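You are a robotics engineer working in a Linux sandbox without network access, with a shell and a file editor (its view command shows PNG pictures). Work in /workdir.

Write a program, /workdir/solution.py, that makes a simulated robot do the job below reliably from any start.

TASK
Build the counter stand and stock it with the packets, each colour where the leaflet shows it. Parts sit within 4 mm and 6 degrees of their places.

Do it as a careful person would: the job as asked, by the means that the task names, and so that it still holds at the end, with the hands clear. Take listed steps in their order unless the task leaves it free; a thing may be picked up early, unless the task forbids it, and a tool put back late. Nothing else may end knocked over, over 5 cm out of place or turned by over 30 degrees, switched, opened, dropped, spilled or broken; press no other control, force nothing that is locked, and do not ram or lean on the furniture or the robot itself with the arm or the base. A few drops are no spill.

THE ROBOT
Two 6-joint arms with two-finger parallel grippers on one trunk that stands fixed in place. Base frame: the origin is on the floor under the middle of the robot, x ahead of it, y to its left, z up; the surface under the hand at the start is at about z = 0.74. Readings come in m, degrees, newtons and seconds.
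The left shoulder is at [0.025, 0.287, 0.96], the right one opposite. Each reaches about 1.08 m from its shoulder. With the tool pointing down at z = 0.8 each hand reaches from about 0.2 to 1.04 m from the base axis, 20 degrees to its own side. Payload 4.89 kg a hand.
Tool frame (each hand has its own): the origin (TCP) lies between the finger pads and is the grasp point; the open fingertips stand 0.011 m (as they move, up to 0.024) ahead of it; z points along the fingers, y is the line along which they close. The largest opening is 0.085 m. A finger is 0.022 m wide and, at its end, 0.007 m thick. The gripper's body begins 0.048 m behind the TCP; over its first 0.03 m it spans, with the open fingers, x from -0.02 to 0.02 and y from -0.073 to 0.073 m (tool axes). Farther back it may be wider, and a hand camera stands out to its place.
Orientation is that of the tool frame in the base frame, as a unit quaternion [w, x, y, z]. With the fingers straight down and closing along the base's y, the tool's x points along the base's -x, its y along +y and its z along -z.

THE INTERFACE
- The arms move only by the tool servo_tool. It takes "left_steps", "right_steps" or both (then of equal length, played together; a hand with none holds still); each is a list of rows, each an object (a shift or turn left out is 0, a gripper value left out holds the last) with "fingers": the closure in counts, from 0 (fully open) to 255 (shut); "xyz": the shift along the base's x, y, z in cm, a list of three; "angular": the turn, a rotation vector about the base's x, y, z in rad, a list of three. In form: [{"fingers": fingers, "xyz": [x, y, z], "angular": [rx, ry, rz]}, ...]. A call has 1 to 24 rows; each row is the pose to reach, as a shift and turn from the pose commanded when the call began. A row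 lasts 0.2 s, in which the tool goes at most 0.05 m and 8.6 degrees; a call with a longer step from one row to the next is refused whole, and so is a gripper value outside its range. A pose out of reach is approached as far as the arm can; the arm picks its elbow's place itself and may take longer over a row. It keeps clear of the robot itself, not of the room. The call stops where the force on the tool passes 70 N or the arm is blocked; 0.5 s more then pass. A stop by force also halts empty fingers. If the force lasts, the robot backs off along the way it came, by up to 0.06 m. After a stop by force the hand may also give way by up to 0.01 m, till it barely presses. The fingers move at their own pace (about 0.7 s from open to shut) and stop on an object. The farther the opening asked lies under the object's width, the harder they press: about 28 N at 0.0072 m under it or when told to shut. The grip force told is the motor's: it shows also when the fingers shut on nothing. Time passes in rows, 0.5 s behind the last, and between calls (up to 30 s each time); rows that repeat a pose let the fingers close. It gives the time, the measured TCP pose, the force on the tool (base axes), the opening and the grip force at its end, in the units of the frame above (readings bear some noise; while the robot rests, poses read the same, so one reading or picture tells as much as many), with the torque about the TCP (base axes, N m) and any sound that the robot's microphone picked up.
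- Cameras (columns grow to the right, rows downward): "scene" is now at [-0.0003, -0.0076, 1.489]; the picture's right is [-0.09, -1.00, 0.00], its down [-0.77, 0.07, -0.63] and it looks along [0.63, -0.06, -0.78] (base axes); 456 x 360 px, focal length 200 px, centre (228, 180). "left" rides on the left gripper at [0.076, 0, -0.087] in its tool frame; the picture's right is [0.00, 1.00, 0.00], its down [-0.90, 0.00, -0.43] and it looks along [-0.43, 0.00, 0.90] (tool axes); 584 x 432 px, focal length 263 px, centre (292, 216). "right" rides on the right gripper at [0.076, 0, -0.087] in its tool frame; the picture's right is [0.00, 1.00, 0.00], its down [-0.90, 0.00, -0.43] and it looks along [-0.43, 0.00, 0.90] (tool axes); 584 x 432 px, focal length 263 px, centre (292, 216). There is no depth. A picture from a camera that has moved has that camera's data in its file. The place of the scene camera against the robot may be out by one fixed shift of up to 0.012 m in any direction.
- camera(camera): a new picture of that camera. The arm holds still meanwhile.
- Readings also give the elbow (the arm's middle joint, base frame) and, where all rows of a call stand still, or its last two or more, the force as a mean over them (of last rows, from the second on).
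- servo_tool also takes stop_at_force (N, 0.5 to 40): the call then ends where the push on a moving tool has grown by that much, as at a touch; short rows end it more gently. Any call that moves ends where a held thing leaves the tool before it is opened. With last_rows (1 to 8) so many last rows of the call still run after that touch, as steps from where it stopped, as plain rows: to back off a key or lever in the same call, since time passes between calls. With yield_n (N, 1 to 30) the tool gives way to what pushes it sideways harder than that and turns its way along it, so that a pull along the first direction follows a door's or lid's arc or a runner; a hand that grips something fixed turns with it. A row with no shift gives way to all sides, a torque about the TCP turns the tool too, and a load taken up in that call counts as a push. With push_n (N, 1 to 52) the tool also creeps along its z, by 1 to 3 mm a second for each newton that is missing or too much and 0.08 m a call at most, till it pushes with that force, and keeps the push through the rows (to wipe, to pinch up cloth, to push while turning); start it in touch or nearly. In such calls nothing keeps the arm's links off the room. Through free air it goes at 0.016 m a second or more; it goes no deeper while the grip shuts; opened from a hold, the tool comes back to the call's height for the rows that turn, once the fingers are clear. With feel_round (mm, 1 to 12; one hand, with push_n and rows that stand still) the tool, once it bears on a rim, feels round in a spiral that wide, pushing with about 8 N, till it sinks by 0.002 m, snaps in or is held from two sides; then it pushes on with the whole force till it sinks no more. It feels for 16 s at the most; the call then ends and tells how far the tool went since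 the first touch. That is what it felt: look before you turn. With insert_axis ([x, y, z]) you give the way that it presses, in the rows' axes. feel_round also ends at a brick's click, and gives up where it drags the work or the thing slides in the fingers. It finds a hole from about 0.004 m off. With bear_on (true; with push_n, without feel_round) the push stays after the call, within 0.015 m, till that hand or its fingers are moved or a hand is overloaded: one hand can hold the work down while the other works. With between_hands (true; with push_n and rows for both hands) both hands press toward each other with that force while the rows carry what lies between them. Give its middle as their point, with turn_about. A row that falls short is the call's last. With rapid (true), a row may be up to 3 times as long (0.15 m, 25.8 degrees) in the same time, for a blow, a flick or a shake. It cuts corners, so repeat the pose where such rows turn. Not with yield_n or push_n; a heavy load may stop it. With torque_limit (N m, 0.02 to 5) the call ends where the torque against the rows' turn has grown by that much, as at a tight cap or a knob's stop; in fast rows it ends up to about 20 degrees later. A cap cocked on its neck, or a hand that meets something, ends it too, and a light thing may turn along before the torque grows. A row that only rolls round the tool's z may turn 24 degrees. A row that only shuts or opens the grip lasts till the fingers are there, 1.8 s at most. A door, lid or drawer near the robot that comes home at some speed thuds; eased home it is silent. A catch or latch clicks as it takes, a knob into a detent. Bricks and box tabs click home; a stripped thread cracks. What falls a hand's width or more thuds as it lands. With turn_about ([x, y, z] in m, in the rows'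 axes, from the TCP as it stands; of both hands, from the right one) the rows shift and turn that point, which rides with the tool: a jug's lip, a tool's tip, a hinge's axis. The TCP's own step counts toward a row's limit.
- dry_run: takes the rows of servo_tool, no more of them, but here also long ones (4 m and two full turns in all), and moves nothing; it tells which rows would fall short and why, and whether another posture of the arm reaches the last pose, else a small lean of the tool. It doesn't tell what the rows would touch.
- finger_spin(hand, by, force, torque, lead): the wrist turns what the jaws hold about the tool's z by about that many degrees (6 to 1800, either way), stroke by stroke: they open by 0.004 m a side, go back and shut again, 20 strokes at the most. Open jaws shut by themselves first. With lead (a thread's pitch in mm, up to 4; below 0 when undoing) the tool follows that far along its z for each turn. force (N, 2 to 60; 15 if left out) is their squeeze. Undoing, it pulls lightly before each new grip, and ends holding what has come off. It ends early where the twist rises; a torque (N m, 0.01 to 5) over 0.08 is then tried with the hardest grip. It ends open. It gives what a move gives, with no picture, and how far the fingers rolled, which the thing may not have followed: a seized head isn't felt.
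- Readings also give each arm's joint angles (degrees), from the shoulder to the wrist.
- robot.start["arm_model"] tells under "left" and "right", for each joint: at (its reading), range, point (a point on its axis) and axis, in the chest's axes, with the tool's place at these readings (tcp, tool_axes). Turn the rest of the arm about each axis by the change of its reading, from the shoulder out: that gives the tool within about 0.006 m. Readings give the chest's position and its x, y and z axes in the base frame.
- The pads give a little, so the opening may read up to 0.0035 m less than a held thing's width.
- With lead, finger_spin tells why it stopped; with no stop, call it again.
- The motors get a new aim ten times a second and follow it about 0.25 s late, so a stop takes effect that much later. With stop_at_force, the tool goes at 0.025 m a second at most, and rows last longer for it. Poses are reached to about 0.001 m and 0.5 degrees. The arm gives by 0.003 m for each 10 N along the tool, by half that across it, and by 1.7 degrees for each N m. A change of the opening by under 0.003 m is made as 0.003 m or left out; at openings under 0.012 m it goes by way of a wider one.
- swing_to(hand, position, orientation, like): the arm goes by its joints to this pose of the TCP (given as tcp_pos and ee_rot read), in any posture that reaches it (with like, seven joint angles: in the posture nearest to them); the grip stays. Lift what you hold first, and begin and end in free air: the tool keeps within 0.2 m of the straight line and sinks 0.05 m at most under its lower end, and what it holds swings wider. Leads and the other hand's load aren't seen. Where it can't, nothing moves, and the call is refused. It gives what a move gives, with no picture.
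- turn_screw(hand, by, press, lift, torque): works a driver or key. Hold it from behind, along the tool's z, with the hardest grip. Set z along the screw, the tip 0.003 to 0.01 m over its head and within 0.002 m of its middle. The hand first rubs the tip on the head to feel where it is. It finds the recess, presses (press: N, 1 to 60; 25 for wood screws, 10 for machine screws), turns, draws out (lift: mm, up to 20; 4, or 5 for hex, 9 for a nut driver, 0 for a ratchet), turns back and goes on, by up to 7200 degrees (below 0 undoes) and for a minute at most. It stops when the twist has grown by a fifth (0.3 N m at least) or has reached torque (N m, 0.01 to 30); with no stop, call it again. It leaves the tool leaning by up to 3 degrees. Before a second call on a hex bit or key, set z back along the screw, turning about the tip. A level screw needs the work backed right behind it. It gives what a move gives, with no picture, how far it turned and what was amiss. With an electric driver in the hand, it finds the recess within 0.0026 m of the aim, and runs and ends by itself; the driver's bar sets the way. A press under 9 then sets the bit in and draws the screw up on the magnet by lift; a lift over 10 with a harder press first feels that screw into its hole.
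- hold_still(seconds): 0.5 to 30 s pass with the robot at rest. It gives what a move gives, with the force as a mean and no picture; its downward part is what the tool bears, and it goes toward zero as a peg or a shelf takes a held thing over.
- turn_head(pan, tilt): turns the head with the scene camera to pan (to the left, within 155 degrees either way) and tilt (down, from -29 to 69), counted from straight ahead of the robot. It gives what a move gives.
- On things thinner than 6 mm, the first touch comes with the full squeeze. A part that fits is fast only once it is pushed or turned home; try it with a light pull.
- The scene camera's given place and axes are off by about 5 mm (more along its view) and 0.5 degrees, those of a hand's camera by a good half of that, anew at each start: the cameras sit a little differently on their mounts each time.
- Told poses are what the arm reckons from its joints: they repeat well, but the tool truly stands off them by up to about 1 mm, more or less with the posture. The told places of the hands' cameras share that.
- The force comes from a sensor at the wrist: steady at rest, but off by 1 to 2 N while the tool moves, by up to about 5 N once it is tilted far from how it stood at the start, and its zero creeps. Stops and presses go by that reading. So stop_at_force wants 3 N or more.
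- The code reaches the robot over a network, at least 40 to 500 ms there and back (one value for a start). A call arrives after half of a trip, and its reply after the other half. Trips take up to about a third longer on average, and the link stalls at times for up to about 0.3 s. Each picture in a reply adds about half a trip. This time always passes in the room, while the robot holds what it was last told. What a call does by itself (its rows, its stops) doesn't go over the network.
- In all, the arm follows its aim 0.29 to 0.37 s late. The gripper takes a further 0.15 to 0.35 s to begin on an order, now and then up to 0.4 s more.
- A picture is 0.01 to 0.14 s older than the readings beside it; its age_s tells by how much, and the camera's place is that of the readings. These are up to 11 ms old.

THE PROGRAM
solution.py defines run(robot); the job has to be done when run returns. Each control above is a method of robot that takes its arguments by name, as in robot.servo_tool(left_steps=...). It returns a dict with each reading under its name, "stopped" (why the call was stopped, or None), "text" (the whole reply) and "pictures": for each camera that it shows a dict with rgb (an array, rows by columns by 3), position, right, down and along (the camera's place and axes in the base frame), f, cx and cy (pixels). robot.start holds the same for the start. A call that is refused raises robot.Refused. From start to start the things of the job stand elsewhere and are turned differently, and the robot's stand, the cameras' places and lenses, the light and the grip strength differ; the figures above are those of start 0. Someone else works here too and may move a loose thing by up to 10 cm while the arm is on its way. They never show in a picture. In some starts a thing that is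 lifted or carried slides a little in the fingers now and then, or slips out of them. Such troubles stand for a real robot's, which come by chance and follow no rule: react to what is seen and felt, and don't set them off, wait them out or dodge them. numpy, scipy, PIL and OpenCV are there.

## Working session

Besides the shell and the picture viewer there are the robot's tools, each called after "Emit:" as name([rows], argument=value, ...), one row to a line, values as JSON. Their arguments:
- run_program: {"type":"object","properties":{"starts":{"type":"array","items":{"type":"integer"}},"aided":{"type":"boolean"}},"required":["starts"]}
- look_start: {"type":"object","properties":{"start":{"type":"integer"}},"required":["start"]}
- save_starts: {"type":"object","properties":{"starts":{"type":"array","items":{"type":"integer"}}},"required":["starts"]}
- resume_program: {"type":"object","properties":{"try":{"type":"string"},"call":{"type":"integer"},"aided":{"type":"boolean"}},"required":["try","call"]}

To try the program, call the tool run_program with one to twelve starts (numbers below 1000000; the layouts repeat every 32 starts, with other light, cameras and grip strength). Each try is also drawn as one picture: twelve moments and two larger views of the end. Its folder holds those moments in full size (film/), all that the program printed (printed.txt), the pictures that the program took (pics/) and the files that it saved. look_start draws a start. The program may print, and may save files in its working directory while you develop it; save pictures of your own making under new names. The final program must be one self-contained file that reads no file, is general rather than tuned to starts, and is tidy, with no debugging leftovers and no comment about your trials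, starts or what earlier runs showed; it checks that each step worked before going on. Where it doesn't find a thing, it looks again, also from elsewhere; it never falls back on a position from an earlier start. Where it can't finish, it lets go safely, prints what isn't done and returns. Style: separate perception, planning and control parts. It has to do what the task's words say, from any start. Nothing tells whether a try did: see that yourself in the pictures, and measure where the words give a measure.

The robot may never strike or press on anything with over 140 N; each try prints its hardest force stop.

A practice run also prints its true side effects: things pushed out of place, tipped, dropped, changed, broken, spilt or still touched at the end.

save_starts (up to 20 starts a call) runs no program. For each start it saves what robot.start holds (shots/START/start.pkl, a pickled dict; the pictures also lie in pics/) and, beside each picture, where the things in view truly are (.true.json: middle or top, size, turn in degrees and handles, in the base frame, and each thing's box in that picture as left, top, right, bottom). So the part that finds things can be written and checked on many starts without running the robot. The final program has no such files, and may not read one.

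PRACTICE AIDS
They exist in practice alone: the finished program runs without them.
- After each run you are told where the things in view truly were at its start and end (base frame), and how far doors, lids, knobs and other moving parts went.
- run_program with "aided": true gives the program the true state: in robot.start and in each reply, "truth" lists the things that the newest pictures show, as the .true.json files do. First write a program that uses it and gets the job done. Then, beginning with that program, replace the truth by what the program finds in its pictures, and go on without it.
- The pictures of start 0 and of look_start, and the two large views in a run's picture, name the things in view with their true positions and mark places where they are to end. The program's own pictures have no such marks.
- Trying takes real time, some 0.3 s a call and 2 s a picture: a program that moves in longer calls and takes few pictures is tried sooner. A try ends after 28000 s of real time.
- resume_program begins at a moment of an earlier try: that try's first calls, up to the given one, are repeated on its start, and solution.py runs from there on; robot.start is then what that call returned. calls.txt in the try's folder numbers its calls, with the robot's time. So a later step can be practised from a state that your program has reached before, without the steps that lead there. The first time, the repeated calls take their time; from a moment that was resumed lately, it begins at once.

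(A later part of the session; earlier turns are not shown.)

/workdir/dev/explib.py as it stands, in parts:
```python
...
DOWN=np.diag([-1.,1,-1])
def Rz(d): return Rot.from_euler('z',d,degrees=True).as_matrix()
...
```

```bash
cd /workdir; cat > dev/kin0.py <<'E'
import numpy as np, pickle, json
from scipy.spatial.transform import Rotation as Rot
from explib import *
def layout(s):
    T={}
    for c in ['scene','left','right']:
        for t in json.load(open(f'/workdir/shots/{s}/pics/000_{c}.true.json'))['things']:
            T[(t['name'],tuple(t['centre']))]=t
    L={}
    for k,t in sorted(T.items()): L.setdefault(k[0],[]).append(t)
    return L
def margin(h,p,R=DOWN):
    s=1 if h=='left' else -1
    S=np.array([0.06,0.42*s,0.96]); z=R[:,2]
    W=np.array(p)-0.242*z-S
    r=np.hypot(W[0],W[1]); a=np.arctan2(W[1],W[0])+s*np.arcsin(0.134/r)
    n=np.array([-np.sin(a),np.cos(a),0]); u=np.cross(z,n); u/=np.linalg.norm(u)
    V=W-0.1*u; V-=n*(V@n)
    return 0.817-np.linalg.norm(V)
if __name__=='__main__':
    m=pickle.load(open('/workdir/shots/0/start.pkl','rb'))['arm_model']['right']
    P=np.array(m['point']);A=np.array(m['axis']);n=A[1]
    f=lambda v:np.linalg.norm(v-n*(v@n))
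    print('a2',f(P[3]-P[1]),'a3',f(P[4]-P[3]),'d4',(P[6]-P[0])@n,'d5',(P[6]-P[5])@A[5],'d6',P[5][2]-m['tcp'][2])
    for s in range(32):
        L=layout(s); b=L['stand base'][0]; B=Rz(b['yaw']+90); c=np.array(b['centre'][:2]+[0])
        w=lambda x,y,z:c+B@[x,y,z]
        def mm(p): return '%4.0f/%-4.0f'%(1000*margin('left',p),1000*margin('right',p))
        sd=sorted(L['stepped side'],key=lambda t:t['centre'][1])[0]['centre']
        sh=sorted(L['pocket shelf'],key=lambda t:t['centre'][1])
        hd=L['header sign'][0]['centre']
        print('%2d'%s,'side',mm([sd[0]+.015,sd[1],.87]),mm(w(.035,.117,.87)),mm(w(.035,-.117,.87)),
          'shelf',mm(sh[0]['centre'][:2]+[.8]),mm(sh[1]['centre'][:2]+[.8]),mm(w(-.018,0,.86)),mm(w(.058,0,.89)),
          'post',mm([sd[0]+.15,sd[1]+.04,.9]),mm(w(.115,.085,.92)),mm(w(.115,-.085,.92)),'head',mm(hd[:2]+[.83]),mm(w(.115,0,.96)),'pk',mm(w(.058,.069,.89)))
E
cd dev; python3 kin0.py
```

```text
a2 0.4250429400223999 a3 0.3920179711804077 d4 0.13401365999999995 d5 -0.09997577999999994 d6 0.242
 0 side  314/-12   155/153     6/252  shelf  234/112   268/37    127/260    64/185  post  181/-135   60/89    -40/154  head -200/174     1/113  pk  105/154 
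 1 side  334/-38   179/121    33/225  shelf  255/81    290/8     153/229    89/155  post  197/-159   82/59    -15/127  head -163/172    25/84   pk  129/123 
 2 side  273/-41    94/94    -32/204  shelf  193/74    226/2      82/204    13/131  post  140/-166   -3/34    -86/106  head -234/124   -52/62   pk   47/97  
 3 side  234/-141  115/15     -3/127  shelf  176/-25   197/-97   109/125    39/53   post   94/-265   19/-44   -60/30   head -201/68    -28/-15  pk   70/19  
 4 side  377/-17   219/159    67/270  shelf  305/117   337/37    189/270   126/197  post  240/-134  122/99     21/171  head -130/222    63/126  pk  168/162 
 5 side  391/-53   234/130   101/264  shelf  327/80    355/0     218/248   150/180  post  251/-167  136/78     49/166  head  -93/216    83/113  pk  186/140 
 6 side  195/-52    45/93   -100/168  shelf  112/54    145/-14    20/190   -44/112  post   65/-183  -49/23   -147/72   head -305/73   -105/40   pk   -4/88  
 7 side  329/-51   181/124    41/237  shelf  256/72    286/-4    160/235    94/163  post  191/-172   85/65     -9/139  head -163/172    30/93   pk  132/128 
 8 side  195/-210   91/-62    -8/57   shelf  124/-112  162/-169   97/50     23/-21  post   53/-333   -5/-119  -71/-39  head -208/11    -45/-86  pk   50/-57 
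 9 side  209/5      -2/96   -140/171  shelf  103/93    150/35    -23/193   -89/115  post   84/-127  -96/26   -190/76   head -342/69   -150/43   pk  -50/91  
10 side  359/-31   224/163    76/282  shelf  283/93    317/17    197/277   133/206  post  222/-149  127/106    29/184  head -130/222    69/135  pk  173/169 
11 side  289/77     96/203   -68/273  shelf  178/180   252/119    56/300    -2/220  post  167/-53     3/131  -108/177  head -277/168   -60/145  pk   44/197 
12 side  220/-121   90/35    -29/143  shelf  151/-12   178/-81    83/143    12/71   post   83/-247   -6/-26   -86/46   head -235/72    -53/3    pk   45/37  
13 side  330/-0    143/147    -0/251  shelf  240/115   281/44    119/256    54/182  post  198/-123   47/85    -49/153  head -200/174    -9/110  pk   93/149 
14 side  330/-0    155/153     6/252  shelf  240/115   281/44    127/260    64/185  post  198/-123   60/89    -40/154  head -200/174     1/113  pk  105/154 
15 side  334/-73   193/95     61/215  shelf  266/48    294/-27   177/208   109/138  post  195/-192   95/38      8/118  head -128/167    43/69   pk  145/101 
16 side  357/64    173/215    10/310  shelf  254/181   303/109   134/321    75/245  post  230/-59    78/150   -30/211  head -206/223    15/171  pk  120/215 
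17 side  294/-109  152/48     30/164  shelf  232/10    256/-64   143/159    73/88   post  153/-230   56/-10   -26/67   head -164/117     7/21   pk  107/53  
18 side  319/43    127/179   -30/265  shelf  213/147   241/63     92/281    32/204  post  191/-83    33/112   -73/167  head -238/173   -29/131  pk   75/177 
19 side  341/-36   166/114    32/231  shelf  257/79    295/8     149/226    82/155  post  204/-156   69/56    -20/133  head -163/172    16/86   pk  118/119 
20 side  330/-0    155/153     6/252  shelf  240/115   305/58    127/260    64/185  post  198/-123   60/89    -40/154  head -200/174     1/113  pk  105/154 
21 side  280/-38   155/153     6/252  shelf  206/84    237/10    127/260    64/185  post  147/-164   60/89    -40/154  head -200/174     1/113  pk  105/154 
22 side  378/-22   220/161    65/268  shelf  300/104   335/27    188/270   126/197  post  241/-139  124/99     21/169  head -122/234    63/125  pk  169/163 
23 side  345/111   119/247   -50/321  shelf  220/209   282/147    75/346    18/267  post  225/-15    27/176   -88/223  head -246/218   -39/190  pk   66/242 
24 side  321/-45   181/124    41/237  shelf  238/66    275/-4    160/235    94/163  post  185/-167   85/65     -9/139  head -163/172    30/93   pk  132/128 
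25 side  324/-12   155/153     6/252  shelf  253/122   283/42    127/260    64/185  post  191/-135   60/89    -40/154  head -200/174     1/113  pk  105/154 
26 side  249/-141  161/55     37/173  shelf  205/-9    219/-89   150/167    81/96   post  108/-263   63/-3    -19/75   head -151/132    14/28   pk  114/60  
27 side  326/-4    155/153     6/252  shelf  237/112   276/40    127/260    64/185  post  193/-127   60/89    -40/154  head -200/174     1/113  pk  105/154 
28 side  208/5      17/114  -135/176  shelf   98/86    148/31    -14/206   -76/126  post   83/-128  -76/40   -179/81   head -342/69   -135/53   pk  -33/106 
29 side  277/-41   155/153     6/252  shelf  199/76    232/4     127/260    64/185  post  143/-166   60/89    -40/154  head -200/174     1/113  pk  105/154 
30 side  271/5      86/136   -64/217  shelf  172/107   216/42     57/236    -6/158  post  142/-123   -8/68   -110/120  head -271/123   -66/85   pk   36/133 
31 side  250/-57   114/111   -29/205  shelf  173/57    204/-14    90/216    25/140  post  116/-184   18/46    -78/108  head -234/124   -38/69   pk   64/111 
```

```bash
cd /workdir; python3 - <<'E'
import pickle,glob,numpy as np,sys
sys.path.insert(0,'dev')
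from explib import *
# told camera mount in the tool frame, from the start readings of all layouts
for h in('left','right'):
    A=[];P=[]
    for s in range(32):
        st=pickle.load(open(f'shots/{s}/start.pkl','rb')); p=st['pictures'][h]; m=st['arm_model'][h]
        Rt=np.array(m['tool_axes']).T; Rc=np.array([p['right'],p['down'],p['along']]).T
        A.append(Rt.T@Rc); P.append(Rt.T@(p['position']-np.array(st[h+'_tcp_pos'])))
    print(h,np.mean(A,0).round(5),np.std(A,0).max(),np.mean(P,0).round(5),np.std(P,0).round(5),set(pickle.load(open(f'shots/{s}/start.pkl','rb'))['pictures'][h]['f'] for s in range(32)))
import cv2
for s in range(32):
    st=pickle.load(open(f'shots/{s}/start.pkl','rb')); o=[]
    for h in('left','right','scene'):
        g=st['pictures'][h]['rgb'].astype(np.float32); y=g.mean(2)
        a=np.hypot(cv2.Sobel(y,-1,1,0),cv2.Sobel(y,-1,0,1)); b=cv2.GaussianBlur(y,(0,0),1.5); b=np.hypot(cv2.Sobel(b,-1,1,0),cv2.Sobel(b,-1,0,1))
        o.append('%s sharp %.2f noise %.1f med %s'%(h,np.percentile(a,99.5)/np.percentile(b,99.5),np.median(np.abs(y-cv2.blur(y,(3,3)))),np.median(g[:150].reshape(-1,3),0).astype(int)))
    if s<16: print(s,' | '.join(o[:2]))
print(pickle.load(open('runs/005_start0/shot_00_right.pkl','rb'))['reply'])
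E
```

```text
left [[ 3.2000e-04 -9.0264e-01 -4.3039e-01]
 [ 1.0000e+00  3.1000e-04  1.1000e-04]
 [ 4.0000e-05 -4.3038e-01  9.0264e-01]] 0.0010003580891874363 [ 7.624e-02 -9.000e-05 -8.651e-02] [0.00041 0.00035 0.00032] {262.9}
right [[ 3.2000e-04 -9.0263e-01 -4.3044e-01]
 [ 1.0000e+00  2.9000e-04  1.3000e-04]
 [ 2.0000e-05 -4.3044e-01  9.0263e-01]] 0.00104382305610152 [ 7.634e-02  4.000e-05 -8.661e-02] [0.00061 0.00061 0.0002 ] {262.9}
0 left sharp 1.80 noise 1.0 med [136 154 128] | right sharp 2.58 noise 0.6 med [133 140 114]
1 left sharp 1.79 noise 1.4 med [131 137 111] | right sharp 2.13 noise 1.5 med [159 184 156]
2 left sharp 1.81 noise 0.4 med [131 153 130] | right sharp 2.12 noise 0.5 med [125 141 118]
3 left sharp 1.71 noise 1.0 med [135 157 130] | right sharp 2.22 noise 0.6 med [158 178 143]
4 left sharp 1.86 noise 0.9 med [140 131 105] | right sharp 1.88 noise 0.7 med [137 148 124]
5 left sharp 2.05 noise 0.7 med [183 186 157] | right sharp 2.25 noise 0.9 med [144 156 140]
6 left sharp 2.19 noise 0.6 med [117 133 116] | right sharp 2.17 noise 1.4 med [100 112 101]
7 left sharp 2.49 noise 0.6 med [123 134 112] | right sharp 2.22 noise 0.6 med [105 114  96]
8 left sharp 2.02 noise 0.7 med [132 124 104] | right sharp 2.55 noise 1.0 med [109 127 108]
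9 left sharp 1.94 noise 1.0 med [109 130 113] | right sharp 2.41 noise 1.0 med [112 133 114]
10 left sharp 2.49 noise 0.9 med [178 195 172] | right sharp 1.81 noise 0.8 med [168 165 136]
11 left sharp 2.33 noise 0.8 med [142 165 145] | right sharp 2.25 noise 1.6 med [146 164 142]
12 left sharp 2.50 noise 1.5 med [139 161 136] | right sharp 2.43 noise 0.6 med [113 128 105]
13 left sharp 2.42 noise 1.0 med [133 141 121] | right sharp 2.58 noise 0.7 med [126 133 112]
14 left sharp 2.46 noise 1.0 med [133 146 127] | right sharp 2.52 noise 0.7 med [107 116 101]
15 left sharp 2.07 noise 0.9 med [142 159 137] | right sharp 2.14 noise 1.3 med [132 137 119]
{'stopped': None, 'text': 'taken', 'taken': ''}
```

```bash
cd /workdir; cat > dev/p1_geometry.py <<'E'
"""Builds the counter stand and stocks it with the packets as the leaflet shows."""
from dataclasses import dataclass, field
from itertools import permutations, product

import cv2
import numpy as np
from scipy.spatial.transform import Rotation

# =====================================================================================
# Geometry. Poses are 4 x 4 matrices, lengths are in m and angles in degrees.
# =====================================================================================

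MM = 0.001
UP = np.array([0.0, 0.0, 1.0])
TABLE = 0.74


def shift(x=0.0, y=0.0, z=0.0):
    pose = np.eye(4)
    pose[:3, 3] = x, y, z
    return pose


def turn(axis, degrees):
    pose = np.eye(4)
    pose[:3, :3] = Rotation.from_euler(axis, degrees, degrees=True).as_matrix()
    return pose


def twist(vector):
    """The pose of a shift and a rotation vector, six numbers in all."""
    pose = shift(*vector[:3])
    pose[:3, :3] = Rotation.from_rotvec(vector[3:]).as_matrix()
    return pose


def untwist(pose):
    return np.r_[pose[:3, 3], Rotation.from_matrix(pose[:3, :3]).as_rotvec()]


def inverse(pose):
    result = np.eye(4)
    result[:3, :3] = pose[:3, :3].T
    result[:3, 3] = -pose[:3, :3].T @ pose[:3, 3]
    return result


def apply(pose, points):
    return np.asarray(points) @ pose[:3, :3].T + pose[:3, 3]


def upright(x, y, z, yaw=0.0):
    return shift(x, y, z) @ turn("z", yaw)


def moved(pose, x=0.0, y=0.0, z=0.0):
    """The pose shifted along the base's axes."""
    return shift(x, y, z) @ pose


def yaw_of(pose):
    return float(np.degrees(np.arctan2(pose[1, 0] - pose[0, 1], pose[0, 0] + pose[1, 1])))


def lean_of(pose):
    return float(np.degrees(np.arccos(np.clip(pose[2, 2], -1, 1))))


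def wrap(degrees, period=360.0):
    return (degrees + period / 2) % period - period / 2


def gap(a, b):
    """How far two poses are apart: (distance, angle)."""
    between = untwist(inverse(a) @ b)
    return float(np.linalg.norm(between[:3])), float(np.degrees(np.linalg.norm(between[3:])))


def unit(vectors):
    return vectors / np.maximum(np.linalg.norm(vectors, axis=-1, keepdims=True), 1e-12)


DOWN = turn("y", 180)
E
cat > dev/p2_shapes.py <<'E'


# =====================================================================================
# The parts. Each frame has z up and, in the finished stand, x pointing to the back.
# =====================================================================================

def block(x0, x1, y0, y1, z0, z1):
    """A box given in mm, as its lowest and highest corner in m."""
    return np.sort(np.array([[x0, y0, z0], [x1, y1, z1]], float), axis=0) * MM


def within(points, boxes):
    if not len(boxes):
        return np.zeros(len(points), bool)
    spots = points[:, None, :]
    return ((spots > boxes[:, 0]) & (spots < boxes[:, 1])).all(2).any(1)


class Shape:
    """Boxes, holes and upright cylinders, with sample points along their visible edges.

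    Each sample has a colour channel in which its leading face is brighter than what lies
    beside it, and the direction that points off that face.
    """

    def __init__(self, solids=(), holes=(), rods=(), rings=(), channel=None, spacing=0.003):
        self.solids = np.array(solids).reshape(-1, 2, 3)
        self.holes = np.array(holes).reshape(-1, 2, 3)
        self.rods = np.array(rods, float).reshape(-1, 5) * MM
        self.channel, self.spacing = channel, spacing
        samples = self._creases() + [s for ring in rings for s in self._ring(*ring)]
        self.creases = np.array(samples).reshape(-1, 4, 3)
        cores = [[[x - 0.8 * r, y - 0.8 * r, z0], [x + 0.8 * r, y + 0.8 * r, z1]]
                 for x, y, r, z0, z1 in self.rods]
        self.blocks = np.concatenate([self.solids, np.array(cores).reshape(-1, 2, 3)])

    def _filled(self, points):
        return within(points, self.solids) & ~within(points, self.holes)

    def _creases(self):
        """(point, tangent, face normal, face normal) along every outer edge of the boxes."""
        axes, samples = np.eye(3), {}
        signs = list(product((-1, 1), repeat=2))
        for corners, along in product(np.concatenate([self.solids, self.holes]), range(3)):
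            a, b = [k for k in (2, 1, 0) if k != along]
            low, high = corners[:, along]
            count = max(1, round((high - low) / self.spacing))
            for i, j in product((0, 1), repeat=2):
                points = np.zeros((count, 3))
                points[:, along] = low + (np.arange(count) + 0.5) * (high - low) / count
                points[:, a], points[:, b] = corners[i, a], corners[j, b]
                filled = np.array([self._filled(points + 1e-4 * (s * axes[a] + t * axes[b]))
                                   for s, t in signs]).T
                for point, quadrants in zip(points, filled):
                    if quadrants.sum() == 1:
                        s, t = signs[quadrants.argmax()]
                        key = (along, *np.round(point / (0.7 * self.spacing * axes[along] + 2e-4)))
                        samples[key] = point, axes[along], -s * axes[a], -t * axes[b]
        return list(samples.values())

    def _ring(self, x, y, z, radius, outward):
        count = max(12, round(4 * np.pi * radius * MM / self.spacing))
        angles = np.arange(count) * 2 * np.pi / count
        rays = np.c_[np.cos(angles), np.sin(angles), np.zeros(count)]
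        return [((np.array([x, y, z]) + radius * ray) * MM, np.cross(UP, ray), UP, outward * ray)
                for ray in rays]

    def edges(self, eye):
        """Points, tangents and outward directions of the edges that face the eye."""
        points, tangents, first, second = self.creases.transpose(1, 0, 2)
        sight = unit(eye - points)
        facing = (sight * first).sum(1), (sight * second).sum(1)
        both = (facing[0] > 0.03) & (facing[1] > 0.03)
        leads = np.where(both, first[:, 2] > 0.5, facing[0] > facing[1])
        keep = np.where(both, leads & (facing[0] > 0.2), np.maximum(*facing) > 0.12)
        outward = np.where(leads[:, None], second, first)
        groups = [(points[keep], tangents[keep], outward[keep])]
        for x, y, radius, z0, z1 in self.rods:
            heights = np.arange(z0 + 0.002, z1 - 0.001, self.spacing)
            to_eye = np.array([eye[0] - x, eye[1] - y, 0.0])
            distance = np.linalg.norm(to_eye)
            if distance < 3 * radius:
                continue
            near = radius / distance
            for side in (-1, 1):
                ray = (near * to_eye + side * np.sqrt(1 - near ** 2) * np.cross(UP, to_eye)) / distance
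                line = np.array([x, y, 0.0]) + radius * ray + heights[:, None] * UP
                groups.append((line, np.tile(UP, (len(line), 1)), np.tile(ray, (len(line), 1))))
        return [np.concatenate(column) for column in zip(*groups)]


CREAM = np.array([0.3, 0.4, 0.3])
WOOD = np.array([1.0, 0.0, -0.5])
CRIMSON = np.array([1.0, -0.9, 0.0])


def pocket_row(x, z0, z1):
    walls = block(x - 37, x + 37, -107, 107, z0, z1)
    return walls, [block(x - 33, x + 33, y - 33, y + 33, z0 + 1, z1 + 1) for y in (-70, 0, 70)]


def base_shape():
    walls, pockets = pocket_row(-94, 12, 24)
    slots = [block(-30, 70, y - 3.5, y + 3.5, 2, 13) for y in (-117, 117)]
    return Shape([block(-135, 135, -133, 133, 0, 12), walls], pockets + slots,
                 rods=[(115, y, 12, 12, 42) for y in (-85, 85)],
                 rings=[(115, y, 42, r, s) for y in (-85, 85) for r, s in ((12, 1), (6.5, -1))],
                 channel=lambda p: np.where((np.abs(p[:, 2:] - 0.022) < 0.008) & (p[:, :1] < 0), CREAM, WOOD))


def shelf_shape():
    walls, pockets = pocket_row(0, 0, 15)
    ears = [block(-20, 20, 107 * s, 127 * s, 0, 8) for s in (-1, 1)]
    slots = [block(-10, 10, 113 * s, 121 * s, -1, 9) for s in (-1, 1)]
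    return Shape([walls] + ears, pockets + slots, channel=lambda p: np.tile(CREAM, (len(p), 1)))


def side_shape():
    return Shape([block(-50, 50, -3, 3, 0, 10), block(-76, 0, -3, 3, 10, 45), block(0, 76, -3, 3, 10, 80),
                  block(-47, -29, -3, 3, 45, 60), block(29, 47, -3, 3, 80, 95)],
                 channel=lambda p: np.tile(CRIMSON, (len(p), 1)), spacing=0.002)


def post_shape():
    return Shape(rods=[(0, 0, 6, 0, 118), (0, 0, 4, 118, 133)], rings=[(0, 0, 133, 4, 1)],
                 channel=lambda p: np.tile(WOOD, (len(p), 1)))


def header_shape():
    return Shape([block(-7, 7, -110, 110, 0, 60)], channel=lambda p: np.tile(CRIMSON, (len(p), 1)))


BASE, SHELF, SIDE, POST, HEADER = base_shape(), shelf_shape(), side_shape(), post_shape(), header_shape()
E
cat > dev/p3_fit.py <<'E'


# =====================================================================================
# Perception, first part: pictures, and fitting the parts' edges to them.
# =====================================================================================

class Camera:
    """A camera and how it truly sits against the place that the robot tells."""

    def __init__(self, name):
        self.name = name
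        self.error = np.eye(4)


class View:
    """One picture, with the pose and opening of the hand that took it."""

    def __init__(self, camera, picture, tool=None, opening=None):
        self.camera, self.tool, self.opening = camera, tool, opening
        self.told = shift(*picture["position"])
        axes = np.array([picture["right"], picture["down"], picture["along"]]).T
        self.told[:3, :3] = Rotation.from_matrix(axes).as_matrix()
        self.focal, self.centre = picture["f"], np.array([picture["cx"], picture["cy"]]) - 0.5
        self.image = cv2.GaussianBlur(picture["rgb"].astype(np.float32), (0, 0), 0.6)
        self.free = np.ones(self.image.shape[:2], np.uint8)
        if tool is not None:
            self._mask_gripper()

    @property
    def pose(self):
        return self.told @ self.camera.error

    def pixels(self, local):
        return self.focal * local[..., :2] / np.maximum(local[..., 2:], 1e-3) + self.centre

    def project(self, points):
        return self.pixels(apply(inverse(self.pose), points))

    def rays(self, pixels):
        flat = (np.asarray(pixels, float) - self.centre) / self.focal
        return unit(np.concatenate([flat, np.ones_like(flat[..., :1])], -1) @ self.pose[:3, :3].T)

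    def on_level(self, pixels, height):
        """Where the pixels' rays meet a level plane."""
        rays, eye = self.rays(pixels), self.pose[:3, 3]
        return eye + rays * (height - eye[2]) / np.minimum(rays[..., 2:], -1e-3)

    def sample(self, pixels, image=None):
        grid = np.asarray(pixels, np.float32)
        return cv2.remap(self.image if image is None else image, grid[..., 0], grid[..., 1],
                         cv2.INTER_LINEAR, borderMode=cv2.BORDER_CONSTANT)

    def shows(self, pixels):
        columns, rows = np.round(np.clip(pixels, -9, 9999)).astype(int).T
        height, width = self.free.shape
        inside = (columns > 3) & (columns < width - 4) & (rows > 3) & (rows < height - 4)
        return inside & (self.free[rows.clip(0, height - 1), columns.clip(0, width - 1)] > 0)

    def _mask_gripper(self):
        for corners in gripper_hulls(self.opening):
            outline = cv2.convexHull(np.round(self.project(apply(self.tool, corners))).astype(np.int32))
            cv2.fillConvexPoly(self.free, outline, 0)
        self.free = cv2.erode(self.free, np.ones((7, 7), np.uint8))


def tip_of(opening):
    """How far the fingertips stand ahead of the TCP at this opening."""
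    return float(np.interp(opening, [0, 0.02, 0.04, 0.06, 0.085], [0.024, 0.0235, 0.0215, 0.018, 0.011]))


def gripper_hulls(opening):
    """Corners of convex pieces that together cover the gripper, in the tool frame."""
    half, tip = opening / 2, tip_of(opening)
    hulls = [list(product((-0.03, 0.02), (-0.03, 0.03), (-0.07, -0.048)))]
    for side in (-1, 1):
        end = list(product((-0.011, 0.011), (side * half, side * (half + 0.007)), [tip]))
        root = list(product((-0.012, 0.012), (side * half, side * (half + 0.014)), [tip - 0.038]))
        joint = list(product((-0.019, 0.019), (side * (half + 0.001), side * (half + 0.033)),
                             (tip - 0.056, tip - 0.040)))
        hinge = list(product((-0.019, 0.019), (side * 0.008, side * 0.073), [-0.078]))
        hulls += [end + root, root + joint, joint + hinge]
    return [np.array(corners) for corners in hulls]


@dataclass(eq=False)
class Body:
    """A part and its pose: in the base frame, or in the tool frame of the hand that holds it."""
    shape: Shape
    pose: np.ndarray
    holder: str = None
    seen: int = 0
    matched: float = 0.0
    spread: np.ndarray = field(default_factory=lambda: np.zeros(6))

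    def pose_in(self, view):
        if self.holder is None:
            return self.pose
        return view.tool @ self.pose if view.camera.name == self.holder else None


def hidden(points, eye, bodies, view):
    """Which points the bodies hide from the eye."""
    result = np.zeros(len(points), bool)
    for body in bodies:
        pose = body.pose_in(view)
        if pose is None or not len(points):
            continue
        to_body = inverse(pose)
        start = apply(to_body, points)
        way = unit(apply(to_body, eye) - start)
        way = np.where(np.abs(way) < 1e-9, 1e-9, way)[:, None, :]
        low = (body.shape.blocks[:, 0] + 1e-4 - start[:, None, :]) / way
        high = (body.shape.blocks[:, 1] - 1e-4 - start[:, None, :]) / way
        enter, leave = np.minimum(low, high).max(2), np.maximum(low, high).min(2)
        result |= ((leave > enter) & (leave > 5e-4)).any(1)
    return result


@dataclass
class EdgeMatch:
    points: np.ndarray
    normals: np.ndarray
    targets: np.ndarray
    weights: np.ndarray


def visible_edges(body, view, others):
    """The body's edge samples in view: points, their pixels and the outward image normals."""
    pose = body.pose_in(view)
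    to_camera = inverse(view.pose) @ pose
    points, tangents, outward = body.shape.edges(inverse(to_camera)[:3, 3])
    local = apply(to_camera, points)
    pixels = view.pixels(local)
    along = view.pixels(apply(to_camera, points + MM * tangents)) - pixels
    away = view.pixels(apply(to_camera, points + MM * outward)) - pixels
    normals = unit(along[:, ::-1] * [1, -1])
    normals *= np.sign((normals * away).sum(1))[:, None]
    keep = (local[:, 2] > 0.03) & view.shows(pixels)
    keep &= np.linalg.norm(along, axis=1) > 0.25 * MM * view.focal / np.maximum(local[:, 2], 0.03)
    bodies = [body] + [other for other in others if other is not body]
    keep[keep] = ~hidden(apply(pose, points[keep]), view.pose[:3, 3], bodies, view)
    return points[keep], pixels[keep], normals[keep]


def match_edges(body, view, others, reach):
    """Looks across each edge sample, up to reach pixels, for the step in its channel."""
    points, pixels, normals = visible_edges(body, view, others)
    if not len(points):
        return None
    offsets = np.arange(-reach - 1.5, reach + 1.51, 0.5)
    colours = view.sample(pixels[:, None, :] + offsets[None, :, None] * normals[:, None, :])
    profile = (colours * body.shape.channel(points)[:, None, :]).sum(2)
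    fall = profile[:, :-2] - profile[:, 2:]
    before, here, after = fall[:, :-2], fall[:, 1:-1], fall[:, 2:]
    places = offsets[2:-2]
    merit = np.where((here >= before) & (here > after), here, 0) / (1 + (places / reach) ** 2)
    best = merit.argmax(1)
    rows = np.arange(len(points))
    a, b, c = before[rows, best], here[rows, best], after[rows, best]
    place = places[best] + 0.25 * (c - a) / np.maximum(2 * b - a - c, 1e-3)
    strength = np.where(merit[rows, best] > 0, b, 0)
    weights = np.clip((strength - 3.0) / 9.0, 0, 1)
    return EdgeMatch(points, normals, pixels + np.clip(place, -reach, reach)[:, None] * normals, weights)


def edge_errors(match, body, view):
    """Pixel errors across the edges, and how twists of the body and the camera change them."""
    to_camera = inverse(view.pose) @ body.pose_in(view)
    local = apply(to_camera, match.points)
    errors = ((view.pixels(local) - match.targets) * match.normals).sum(1)
    depth = local[:, 2:]
    slope = view.focal / depth * np.c_[match.normals, -(match.normals * local[:, :2]).sum(1) / depth[:, 0]]
    own = slope @ to_camera[:3, :3]
    return errors, np.c_[own, np.cross(match.points, own)], -np.c_[slope, np.cross(local, slope)]


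def sigmas(x=0.0, y=0.0, z=0.0, roll=0.0, pitch=0.0, yaw=0.0):
    """How far (mm, degrees) a pose may be from its guess, along and about its own axes."""
    return np.r_[np.array([x, y, z]) * MM, np.radians([roll, pitch, yaw])]


EDGE_NOISE = 1.5


def fit(freedoms, views, others=(), reaches=(7, 5, 3, 2, 2), cameras=(), sway=sigmas()):
    """Fits the poses of bodies, and the errors of cameras, to the edges in the views.

    freedoms maps each body to its sigmas; sway is how far each view's told pose may be out.
    Each body is left with the count of its samples in view, the share of them that met an
    edge, and the spread of its pose.
    """
    bodies = list(freedoms)
    everything = bodies + [other for other in others if other not in freedoms]
    free = bodies + list(cameras) + list(views)
    column = {thing: slice(6 * i, 6 * i + 6) for i, thing in enumerate(free)}
    prior = np.concatenate([freedoms[body] for body in bodies]
                           + [sigmas(3, 3, 3, 0.5, 0.5, 0.5)] * len(cameras) + [sway] * len(views))
    stiffness = 1 / np.maximum(prior, 1e-8) ** 2
    start = {body: body.pose for body in bodies} | {camera: camera.error for camera in cameras}
    state = np.zeros(len(prior))
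    for reach in reaches:
        pairs = [(body, view) for view in views for body in bodies if body.pose_in(view) is not None]
        matches = [(body, view, match_edges(body, view, everything, reach)) for body, view in pairs]
        matches = [found for found in matches if found[2] is not None]
        for _ in range(3):
            normal, slope = np.diag(stiffness), stiffness * state
            tally = {body: np.zeros(2) for body in bodies}
            for body, view, match in matches:
                errors, by_body, by_camera = edge_errors(match, body, view)
                rows = np.zeros((len(errors), len(prior)))
                rows[:, column[body]] = by_body
                if view.camera in column:
                    rows[:, column[view.camera]] = by_camera
                if body.holder is None:
                    rows[:, column[view]] = by_camera
                    errors = errors + by_camera @ state[column[view]]
                weights = match.weights / (1 + (errors / (0.25 * reach)) ** 2) / EDGE_NOISE ** 2
                normal += rows.T @ (rows * weights[:, None])
                slope += rows.T @ (errors * weights)
                tally[body] += len(errors), ((np.abs(errors) < 1.2) & (match.weights > 0.15)).sum()
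            state = state - np.linalg.solve(normal, slope)
            for body in bodies:
                body.pose = start[body] @ twist(state[column[body]])
            for camera in cameras:
                camera.error = start[camera] @ twist(state[column[camera]])
    spread = np.sqrt(np.diag(np.linalg.inv(normal)))
    for body in bodies:
        body.seen, body.matched = int(tally[body][0]), tally[body][1] / max(tally[body][0], 1)
        body.spread = spread[column[body]]
    return {view: state[column[view]] for view in views}
E
cat > dev/devlib.py <<'E'
import pickle,glob,sys,os,json,time
_src=''.join(open(f).read() for f in sorted(glob.glob('/workdir/dev/p[0-9]_*.py')))
open('/tmp/allsrc.py','w').write(_src)
exec(compile(_src,'/tmp/allsrc.py','exec'))
np.set_printoptions(precision=2,suppress=True,linewidth=170)
MOUNT=shift(0.0763,0,-0.0866); MOUNT[:3,:3]=Rotation.from_matrix([[0,-0.90264,-0.4304],[1,0,0],[0,-0.4304,0.90264]]).as_matrix()
def mmdeg(T):
    v=untwist(T); return np.r_[v[:3]*1000,np.degrees(v[3:])]
def oldview(f,cam):
    d=pickle.load(open(f,'rb')); v=View(cam,d); return View(cam,d,v.told@inverse(MOUNT),0.0852)
def draw(view,bodies,sc=2.0,rot=True,crop=None,mask=True):
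    im=np.clip(view.image,0,255).astype(np.uint8)[:,:,::-1].copy()
    if mask:
        c,_=cv2.findContours(view.free,cv2.RETR_LIST,cv2.CHAIN_APPROX_NONE); cv2.drawContours(im,c,-1,(255,120,0),1)
    im=cv2.resize(im,None,fx=sc,fy=sc,interpolation=cv2.INTER_CUBIC)
    for b in bodies:
        if b.pose_in(view) is None: continue
        m=match_edges(b,view,bodies,2)
        if m is None: continue
        e,_,_=edge_errors(m,b,view); px=view.project(apply(b.pose_in(view),m.points))
        for p,ee,w in zip(px,e,m.weights):
            cv2.circle(im,tuple(np.round(((p+0.5)*sc-0.5)*16).astype(int)),12,(0,255,0) if abs(ee)<1.2 and w>.15 else (255,0,255),-1,cv2.LINE_AA,4)
    if crop is not None:
        c=((view.project(np.array(crop[0]))+.5)*sc).astype(int); h=int(crop[1]*sc)
        im=cv2.copyMakeBorder(im,h,h,h,h,0)[max(c[1],0):max(c[1],0)+2*h,max(c[0],0):max(c[0],0)+2*h]
    return np.ascontiguousarray(im[::-1,::-1]) if rot else im
def sheet(ims,out='/workdir/dev/a.png',c=None):
    n=len(ims); c=c or (1 if n==1 else (2 if n<=4 else 3 if n<=9 else 4))
    h=max(i.shape[0] for i in ims); w=max(i.shape[1] for i in ims)
    M=np.zeros((h*((n+c-1)//c),w*c,3),np.uint8)
    for i,im in enumerate(ims): M[i//c*h:i//c*h+im.shape[0],i%c*w:i%c*w+im.shape[1]]=im
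    cv2.imwrite(out,M)
def ortho(view,T,x0,x1,y0,y1,sc=4,grid=10):
    """picture rectified on the plane z=0 of T, mm; right=+x, up=+y"""
    xs=np.arange(x0,x1,1/sc); ys=np.arange(y1,y0,-1/sc); X,Y=np.meshgrid(xs,ys)
    P=np.stack([X,Y,0*X],-1)*MM
    im=np.clip(view.sample(view.project(apply(T,P))),0,255).astype(np.uint8)[:,:,::-1].copy()
    for x in range(int(np.ceil(x0/grid))*grid,int(x1),grid):
        u=int((x-x0)*sc); cv2.line(im,(u,0),(u,8),(0,255,255),1)
        if x%(2*grid)==0: cv2.putText(im,str(x),(u-10,20),0,0.35,(0,255,255))
        for y in range(int(np.ceil(y0/grid))*grid,int(y1),grid): cv2.circle(im,(u,int((y1-y)*sc)),1,(255,255,0),-1)
    for y in range(int(np.ceil(y0/grid))*grid,int(y1),grid):
        if y%(2*grid)==0: cv2.putText(im,str(y),(2,int((y1-y)*sc)+4),0,0.35,(0,255,255))
    return im
def edge_report(body,views,others=(),sways=None,reach=3,minn=8):
    """3D offset of each straight model edge"""
    acc={}
    for v in views:
        if body.pose_in(v) is None: continue
        m=match_edges(body,v,list(others)+[body],reach)
        if m is None: continue
        e,jb,jc=edge_errors(m,body,v)
        if sways is not None and body.holder is None: e=e+jc@sways[v]
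        cr=body.shape.creases
        for p,ee,j,w in zip(m.points,e,jb,m.weights):
            if w<.3: continue
            d=np.abs(cr[:,0]-p).sum(1) if len(cr) else np.array([1]); k=d.argmin()
            if d[k]>1e-7: continue
            t=cr[k,1]; ax=np.abs(t).argmax()
            if np.abs(t[ax])<0.99999: continue
            o=[i for i in range(3) if i!=ax]
            acc.setdefault(('xyz'[o[0]],round(p[o[0]]*1000,1),'xyz'[o[1]],round(p[o[1]]*1000,1)),[]).append((j[o[0]]*MM,j[o[1]]*MM,-ee))
    for k in sorted(acc):
        A=np.array(acc[k])
        if len(A)<minn: continue
        w=np.ones(len(A))
        for it in range(6):
            N=A[:,:2].T@(A[:,:2]*w[:,None])+np.eye(2)*0.3; s=np.linalg.solve(N,A[:,:2].T@(A[:,2]*w)); w=1/(1+((A[:,:2]@s-A[:,2])/.5)**2)
        sd=np.sqrt(np.diag(np.linalg.inv(N)))*.5
        print('%s=%6.1f -> %7.2f (%.2f)  %s=%6.1f -> %7.2f (%.2f) n=%d'%(k[0],k[1],k[1]+s[0],sd[0],k[2],k[3],k[3]+s[1],sd[1],len(A)))
E
cat > dev/t1.py <<'E'
from devlib import *
cam=Camera('right')
V=[oldview(f,cam) for f in sorted(glob.glob('../runs/005_start0/shot*right.pkl'))[:8]+sorted(glob.glob('../runs/004_start0/shot_0[78]*'))]
b=Body(BASE,upright(0.655,-0.115,0.74))
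t=time.time()
sw=fit({b:sigmas(3,3,0,0,0,1)},V,cameras=[cam],reaches=(8,6,5,4,3,3,2),sway=sigmas(.4,.4,.4,.05,.05,.05))
print(time.time()-t,mmdeg(b.pose),mmdeg(cam.error),b.seen,b.matched)
for v in V: print(mmdeg(twist(sw[v])))
edge_report(b,V,sways=sw,reach=4)
sheet([draw(v,[b],1.6) for v in (V[0],V[2],V[3],V[5])])
E
cd dev; python3 t1.py
```

```text
0.2224745750427246 [ 654.57 -114.19  740.      0.     -0.     -0.13] [ 0.07  2.87 -0.21  0.28  0.07  0.  ] 5706 0.7616543988783736
[-0.06  0.38  0.25 -0.02 -0.01  0.  ]
[ 0.12 -0.03  0.01  0.02  0.01  0.  ]
[ 0.11 -0.56 -0.44  0.04  0.01 -0.  ]
[-0.24 -0.27 -0.12  0.03 -0.01 -0.01]
[-0.02  0.33  0.13 -0.02  0.01 -0.  ]
[ 0.09 -0.07 -0.16  0.01  0.   -0.01]
[-0.11  0.32  0.01 -0.03 -0.02  0.01]
[ 0.1  -0.04  0.03 -0.01  0.    0.01]
[ 0.01  0.36  0.4  -0.04  0.   -0.  ]
[-0.   -0.38 -0.1   0.03 -0.   -0.  ]
x=-135.0 -> -135.02 (0.09)  z=   0.0 ->    1.25 (0.28) n=113
x=-135.0 -> -135.12 (0.03)  z=  12.0 ->   12.21 (0.08) n=311
x=-131.0 -> -130.93 (0.02)  z=  24.0 ->   23.77 (0.04) n=620
x= -57.0 ->  -58.49 (0.38)  y=-107.0 -> -106.09 (0.70) n=23
x= -57.0 ->  -58.47 (0.32)  y= 107.0 ->  105.87 (0.52) n=22
x= -57.0 ->  -57.25 (0.02)  z=  24.0 ->   23.59 (0.05) n=710
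x= 103.0 ->  104.88 (0.62)  z=  42.0 ->   42.19 (0.51) n=9
x= 121.5 ->  124.41 (0.37)  z=  42.0 ->   41.71 (0.64) n=15
x= 127.0 ->  129.98 (0.41)  z=  42.0 ->   41.77 (0.47) n=11
x= 135.0 ->  134.75 (0.09)  z=  12.0 ->   11.61 (0.14) n=274
y=-133.0 -> -133.03 (0.04)  z=  12.0 ->   12.26 (0.08) n=717
y=-107.0 -> -106.79 (0.07)  z=  24.0 ->   23.58 (0.13) n=225
y= 107.0 ->  106.97 (0.06)  z=  24.0 ->   23.02 (0.13) n=228
y= 133.0 ->  132.98 (0.04)  z=  12.0 ->   12.37 (0.08) n=729
```

View /workdir/dev/a.png

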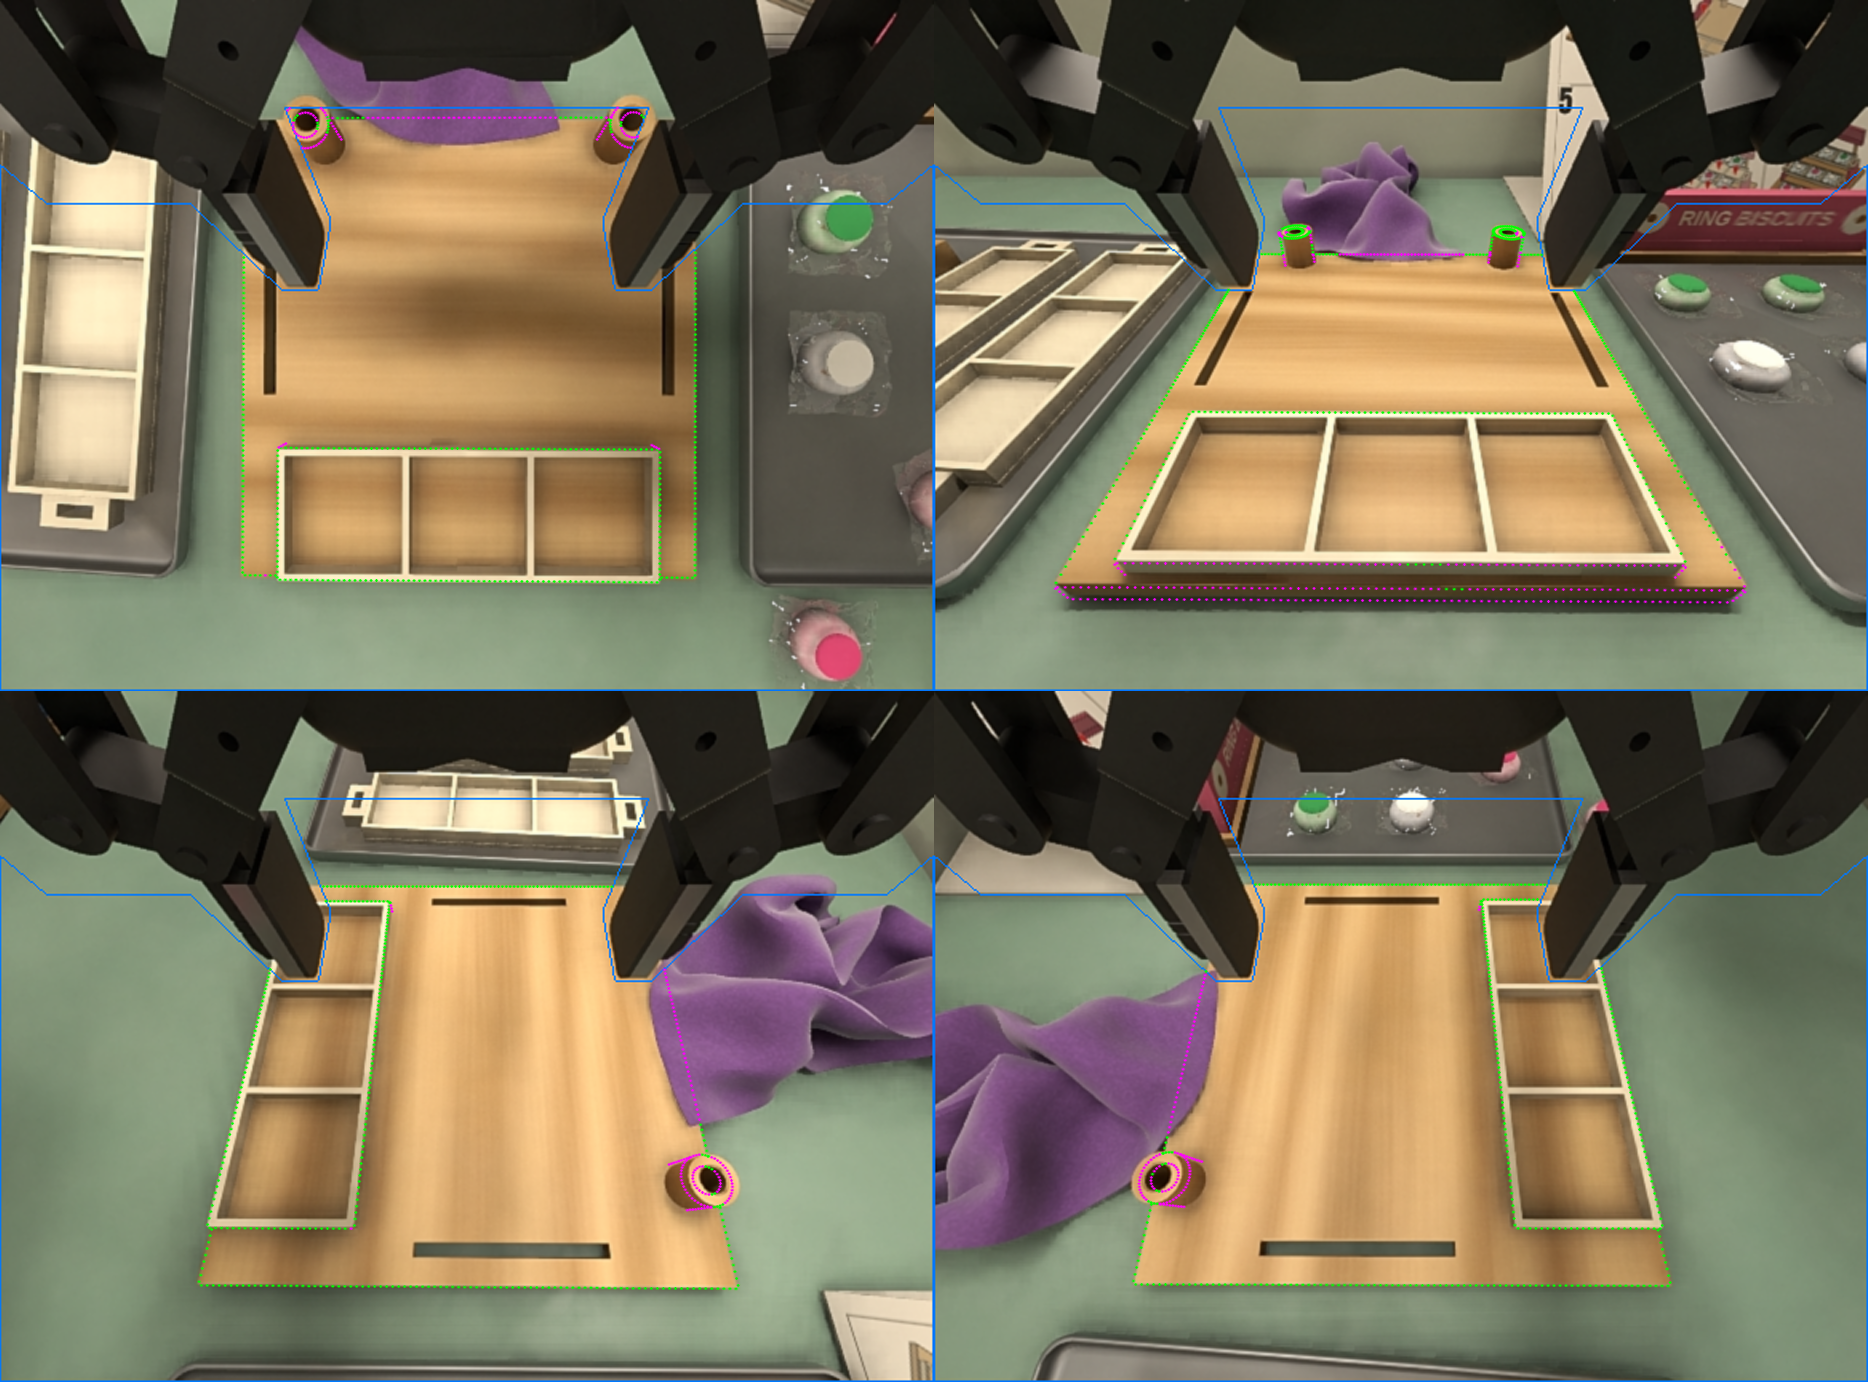

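```bash
cd /workdir/dev; python3 - <<'E'
s=open('p2_shapes.py').read()
s=s.replace("z0 + 1, z1 + 1) for","z0 + 1, z1) for").replace("block(-30, 70, y - 3.5, y + 3.5, 2, 13)","block(-32, 68, y - 3.5, y + 3.5, 0, 12)").replace("(115, y,","(118, y,").replace("113 * s, 121 * s, -1, 9)","113 * s, 121 * s, 0, 8)")
open('p2_shapes.py','w').write(s)
E
python3 t1.py; cat > t2.py <<'E'
from devlib import *
cam=Camera('right');cl=Camera('left')
V=[oldview(f,cam) for f in sorted(glob.glob('../runs/005_start0/shot*right.pkl'))[:8]+sorted(glob.glob('../runs/004_start0/shot_0[78]*'))]
b=Body(BASE,upright(0.655,-0.115,0.74))
sw=fit({b:sigmas(3,3,0,0,0,1)},V,cameras=[cam],reaches=(8,6,5,4,3,3,2),sway=sigmas(.4,.4,.4,.05,.05,.05))
L=[oldview(f,cl) for f in sorted(glob.glob('../runs/005_start0/shot*left.pkl'))]
b=Body(BASE,upright(0.655,-0.115,0.74))
sw=fit({b:sigmas(3,3,0,0,0,1)},L,cameras=[cl],reaches=(8,6,5,4,3,3,2),sway=sigmas(.4,.4,.4,.05,.05,.05))
print(mmdeg(b.pose),mmdeg(cl.error),b.matched)
pickle.dump((cl.error,cam.error),open('cal0.pkl','wb'))
W=[oldview(f,cl) for f in sorted(glob.glob('../runs/004_start0/shot*left.pkl'))]
R=[oldview(f,cam) for f in sorted(glob.glob('../runs/005_start0/shot*right.pkl'))]
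side=upright(0.627,0.298,0.744,-3)
sheet([ortho(W[3],side@shift(y=-.003)@turn('x',90),-90,190,-10,150,3),ortho(W[0],upright(.676,.108,.759,-3),-140,140,-80,80,3),ortho(W[0],upright(.676,.108,.752,-3),-140,140,-80,80,3),ortho(oldview('../runs/004_start0/shot_04_right.pkl',cam),upright(.805-.007,-.415,.744,-90)@turn('x',90),-140,140,-30,130,3)])
E
python3 t2.py
```

```text
0.31047511100769043 [ 654.65 -114.23  740.      0.     -0.     -0.06] [ 0.07  2.49 -0.26  0.17  0.07 -0.06] 9408 0.9059311224489796
[-0.02  0.35  0.2  -0.01 -0.01  0.  ]
[ 0.12  0.09 -0.21  0.    0.01  0.01]
[ 0.17 -0.34 -0.48  0.02  0.01 -0.01]
[-0.24 -0.33 -0.01  0.05  0.    0.02]
[-0.    0.16  0.17 -0.02  0.01  0.02]
[ 0.07 -0.12  0.02  0.02 -0.   -0.03]
[-0.08  0.16  0.05 -0.02 -0.02 -0.02]
[ 0.05 -0.07  0.15 -0.    0.01  0.  ]
[-0.08  0.31  0.44 -0.04 -0.01  0.01]
[ 0.   -0.18 -0.32  0.01  0.   -0.01]
x=-135.0 -> -134.96 (0.08)  z=   0.0 ->    1.56 (0.26) n=124
x=-135.0 -> -135.03 (0.03)  z=  12.0 ->   12.36 (0.08) n=313
x=-131.0 -> -130.88 (0.02)  z=  24.0 ->   23.93 (0.04) n=622
x=-127.0 -> -127.07 (0.02)  z=  24.0 ->   23.84 (0.04) n=573
x= -61.0 ->  -61.05 (0.02)  z=  24.0 ->   23.89 (0.05) n=660
x= -57.0 ->  -58.56 (0.38)  y=-107.0 -> -106.13 (0.71) n=23
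x= -57.0 ->  -58.55 (0.32)  y= 107.0 ->  105.84 (0.52) n=22
x= -57.0 ->  -57.24 (0.02)  z=  24.0 ->   23.92 (0.05) n=710
x= -32.0 ->  -28.10 (0.10)  z=  12.0 ->   12.33 (0.25) n=34
x=  68.0 ->   71.10 (0.57)  z=  12.0 ->   13.65 (0.49) n=8
x= 106.0 ->  107.19 (0.23)  z=  42.0 ->   41.24 (0.37) n=16
x= 124.5 ->  125.26 (0.26)  z=  42.0 ->   40.22 (0.40) n=15
x= 130.0 ->  130.92 (0.27)  z=  42.0 ->   41.51 (0.37) n=14
x= 135.0 ->  134.12 (0.09)  z=  12.0 ->   12.62 (0.14) n=269
y=-133.0 -> -132.90 (0.04)  z=  12.0 ->   12.61 (0.08) n=718
y=-120.5 -> -120.56 (0.07)  z=  12.0 ->   12.27 (0.13) n=279
y=-113.5 -> -113.34 (0.06)  z=  12.0 ->   12.39 (0.13) n=282
y=-107.0 -> -106.74 (0.07)  z=  24.0 ->   23.75 (0.13) n=226
y=-103.0 -> -102.94 (0.07)  z=  24.0 ->   23.57 (0.15) n=197
y= -37.0 ->  -36.98 (0.04)  z=  24.0 ->   23.26 (0.16) n=212
y= -33.0 ->  -33.18 (0.04)  z=  24.0 ->   23.32 (0.16) n=213
y=  33.0 ->   33.11 (0.04)  z=  24.0 ->   23.43 (0.17) n=204
y=  37.0 ->   36.88 (0.04)  z=  24.0 ->   23.46 (0.17) n=200
y= 103.0 ->  102.97 (0.07)  z=  24.0 ->   23.80 (0.14) n=199
y= 107.0 ->  106.89 (0.06)  z=  24.0 ->   23.33 (0.14) n=228
y= 113.5 ->  113.30 (0.06)  z=  12.0 ->   12.72 (0.13) n=292
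y= 120.5 ->  120.53 (0.06)  z=  12.0 ->   12.21 (0.13) n=291
y= 133.0 ->  132.88 (0.04)  z=  12.0 ->   12.69 (0.08) n=730
[ 654.62 -116.45  740.      0.     -0.     -0.09] [ 0.14  0.96 -1.01  0.01  0.03  0.11] 0.8500632644453817
```

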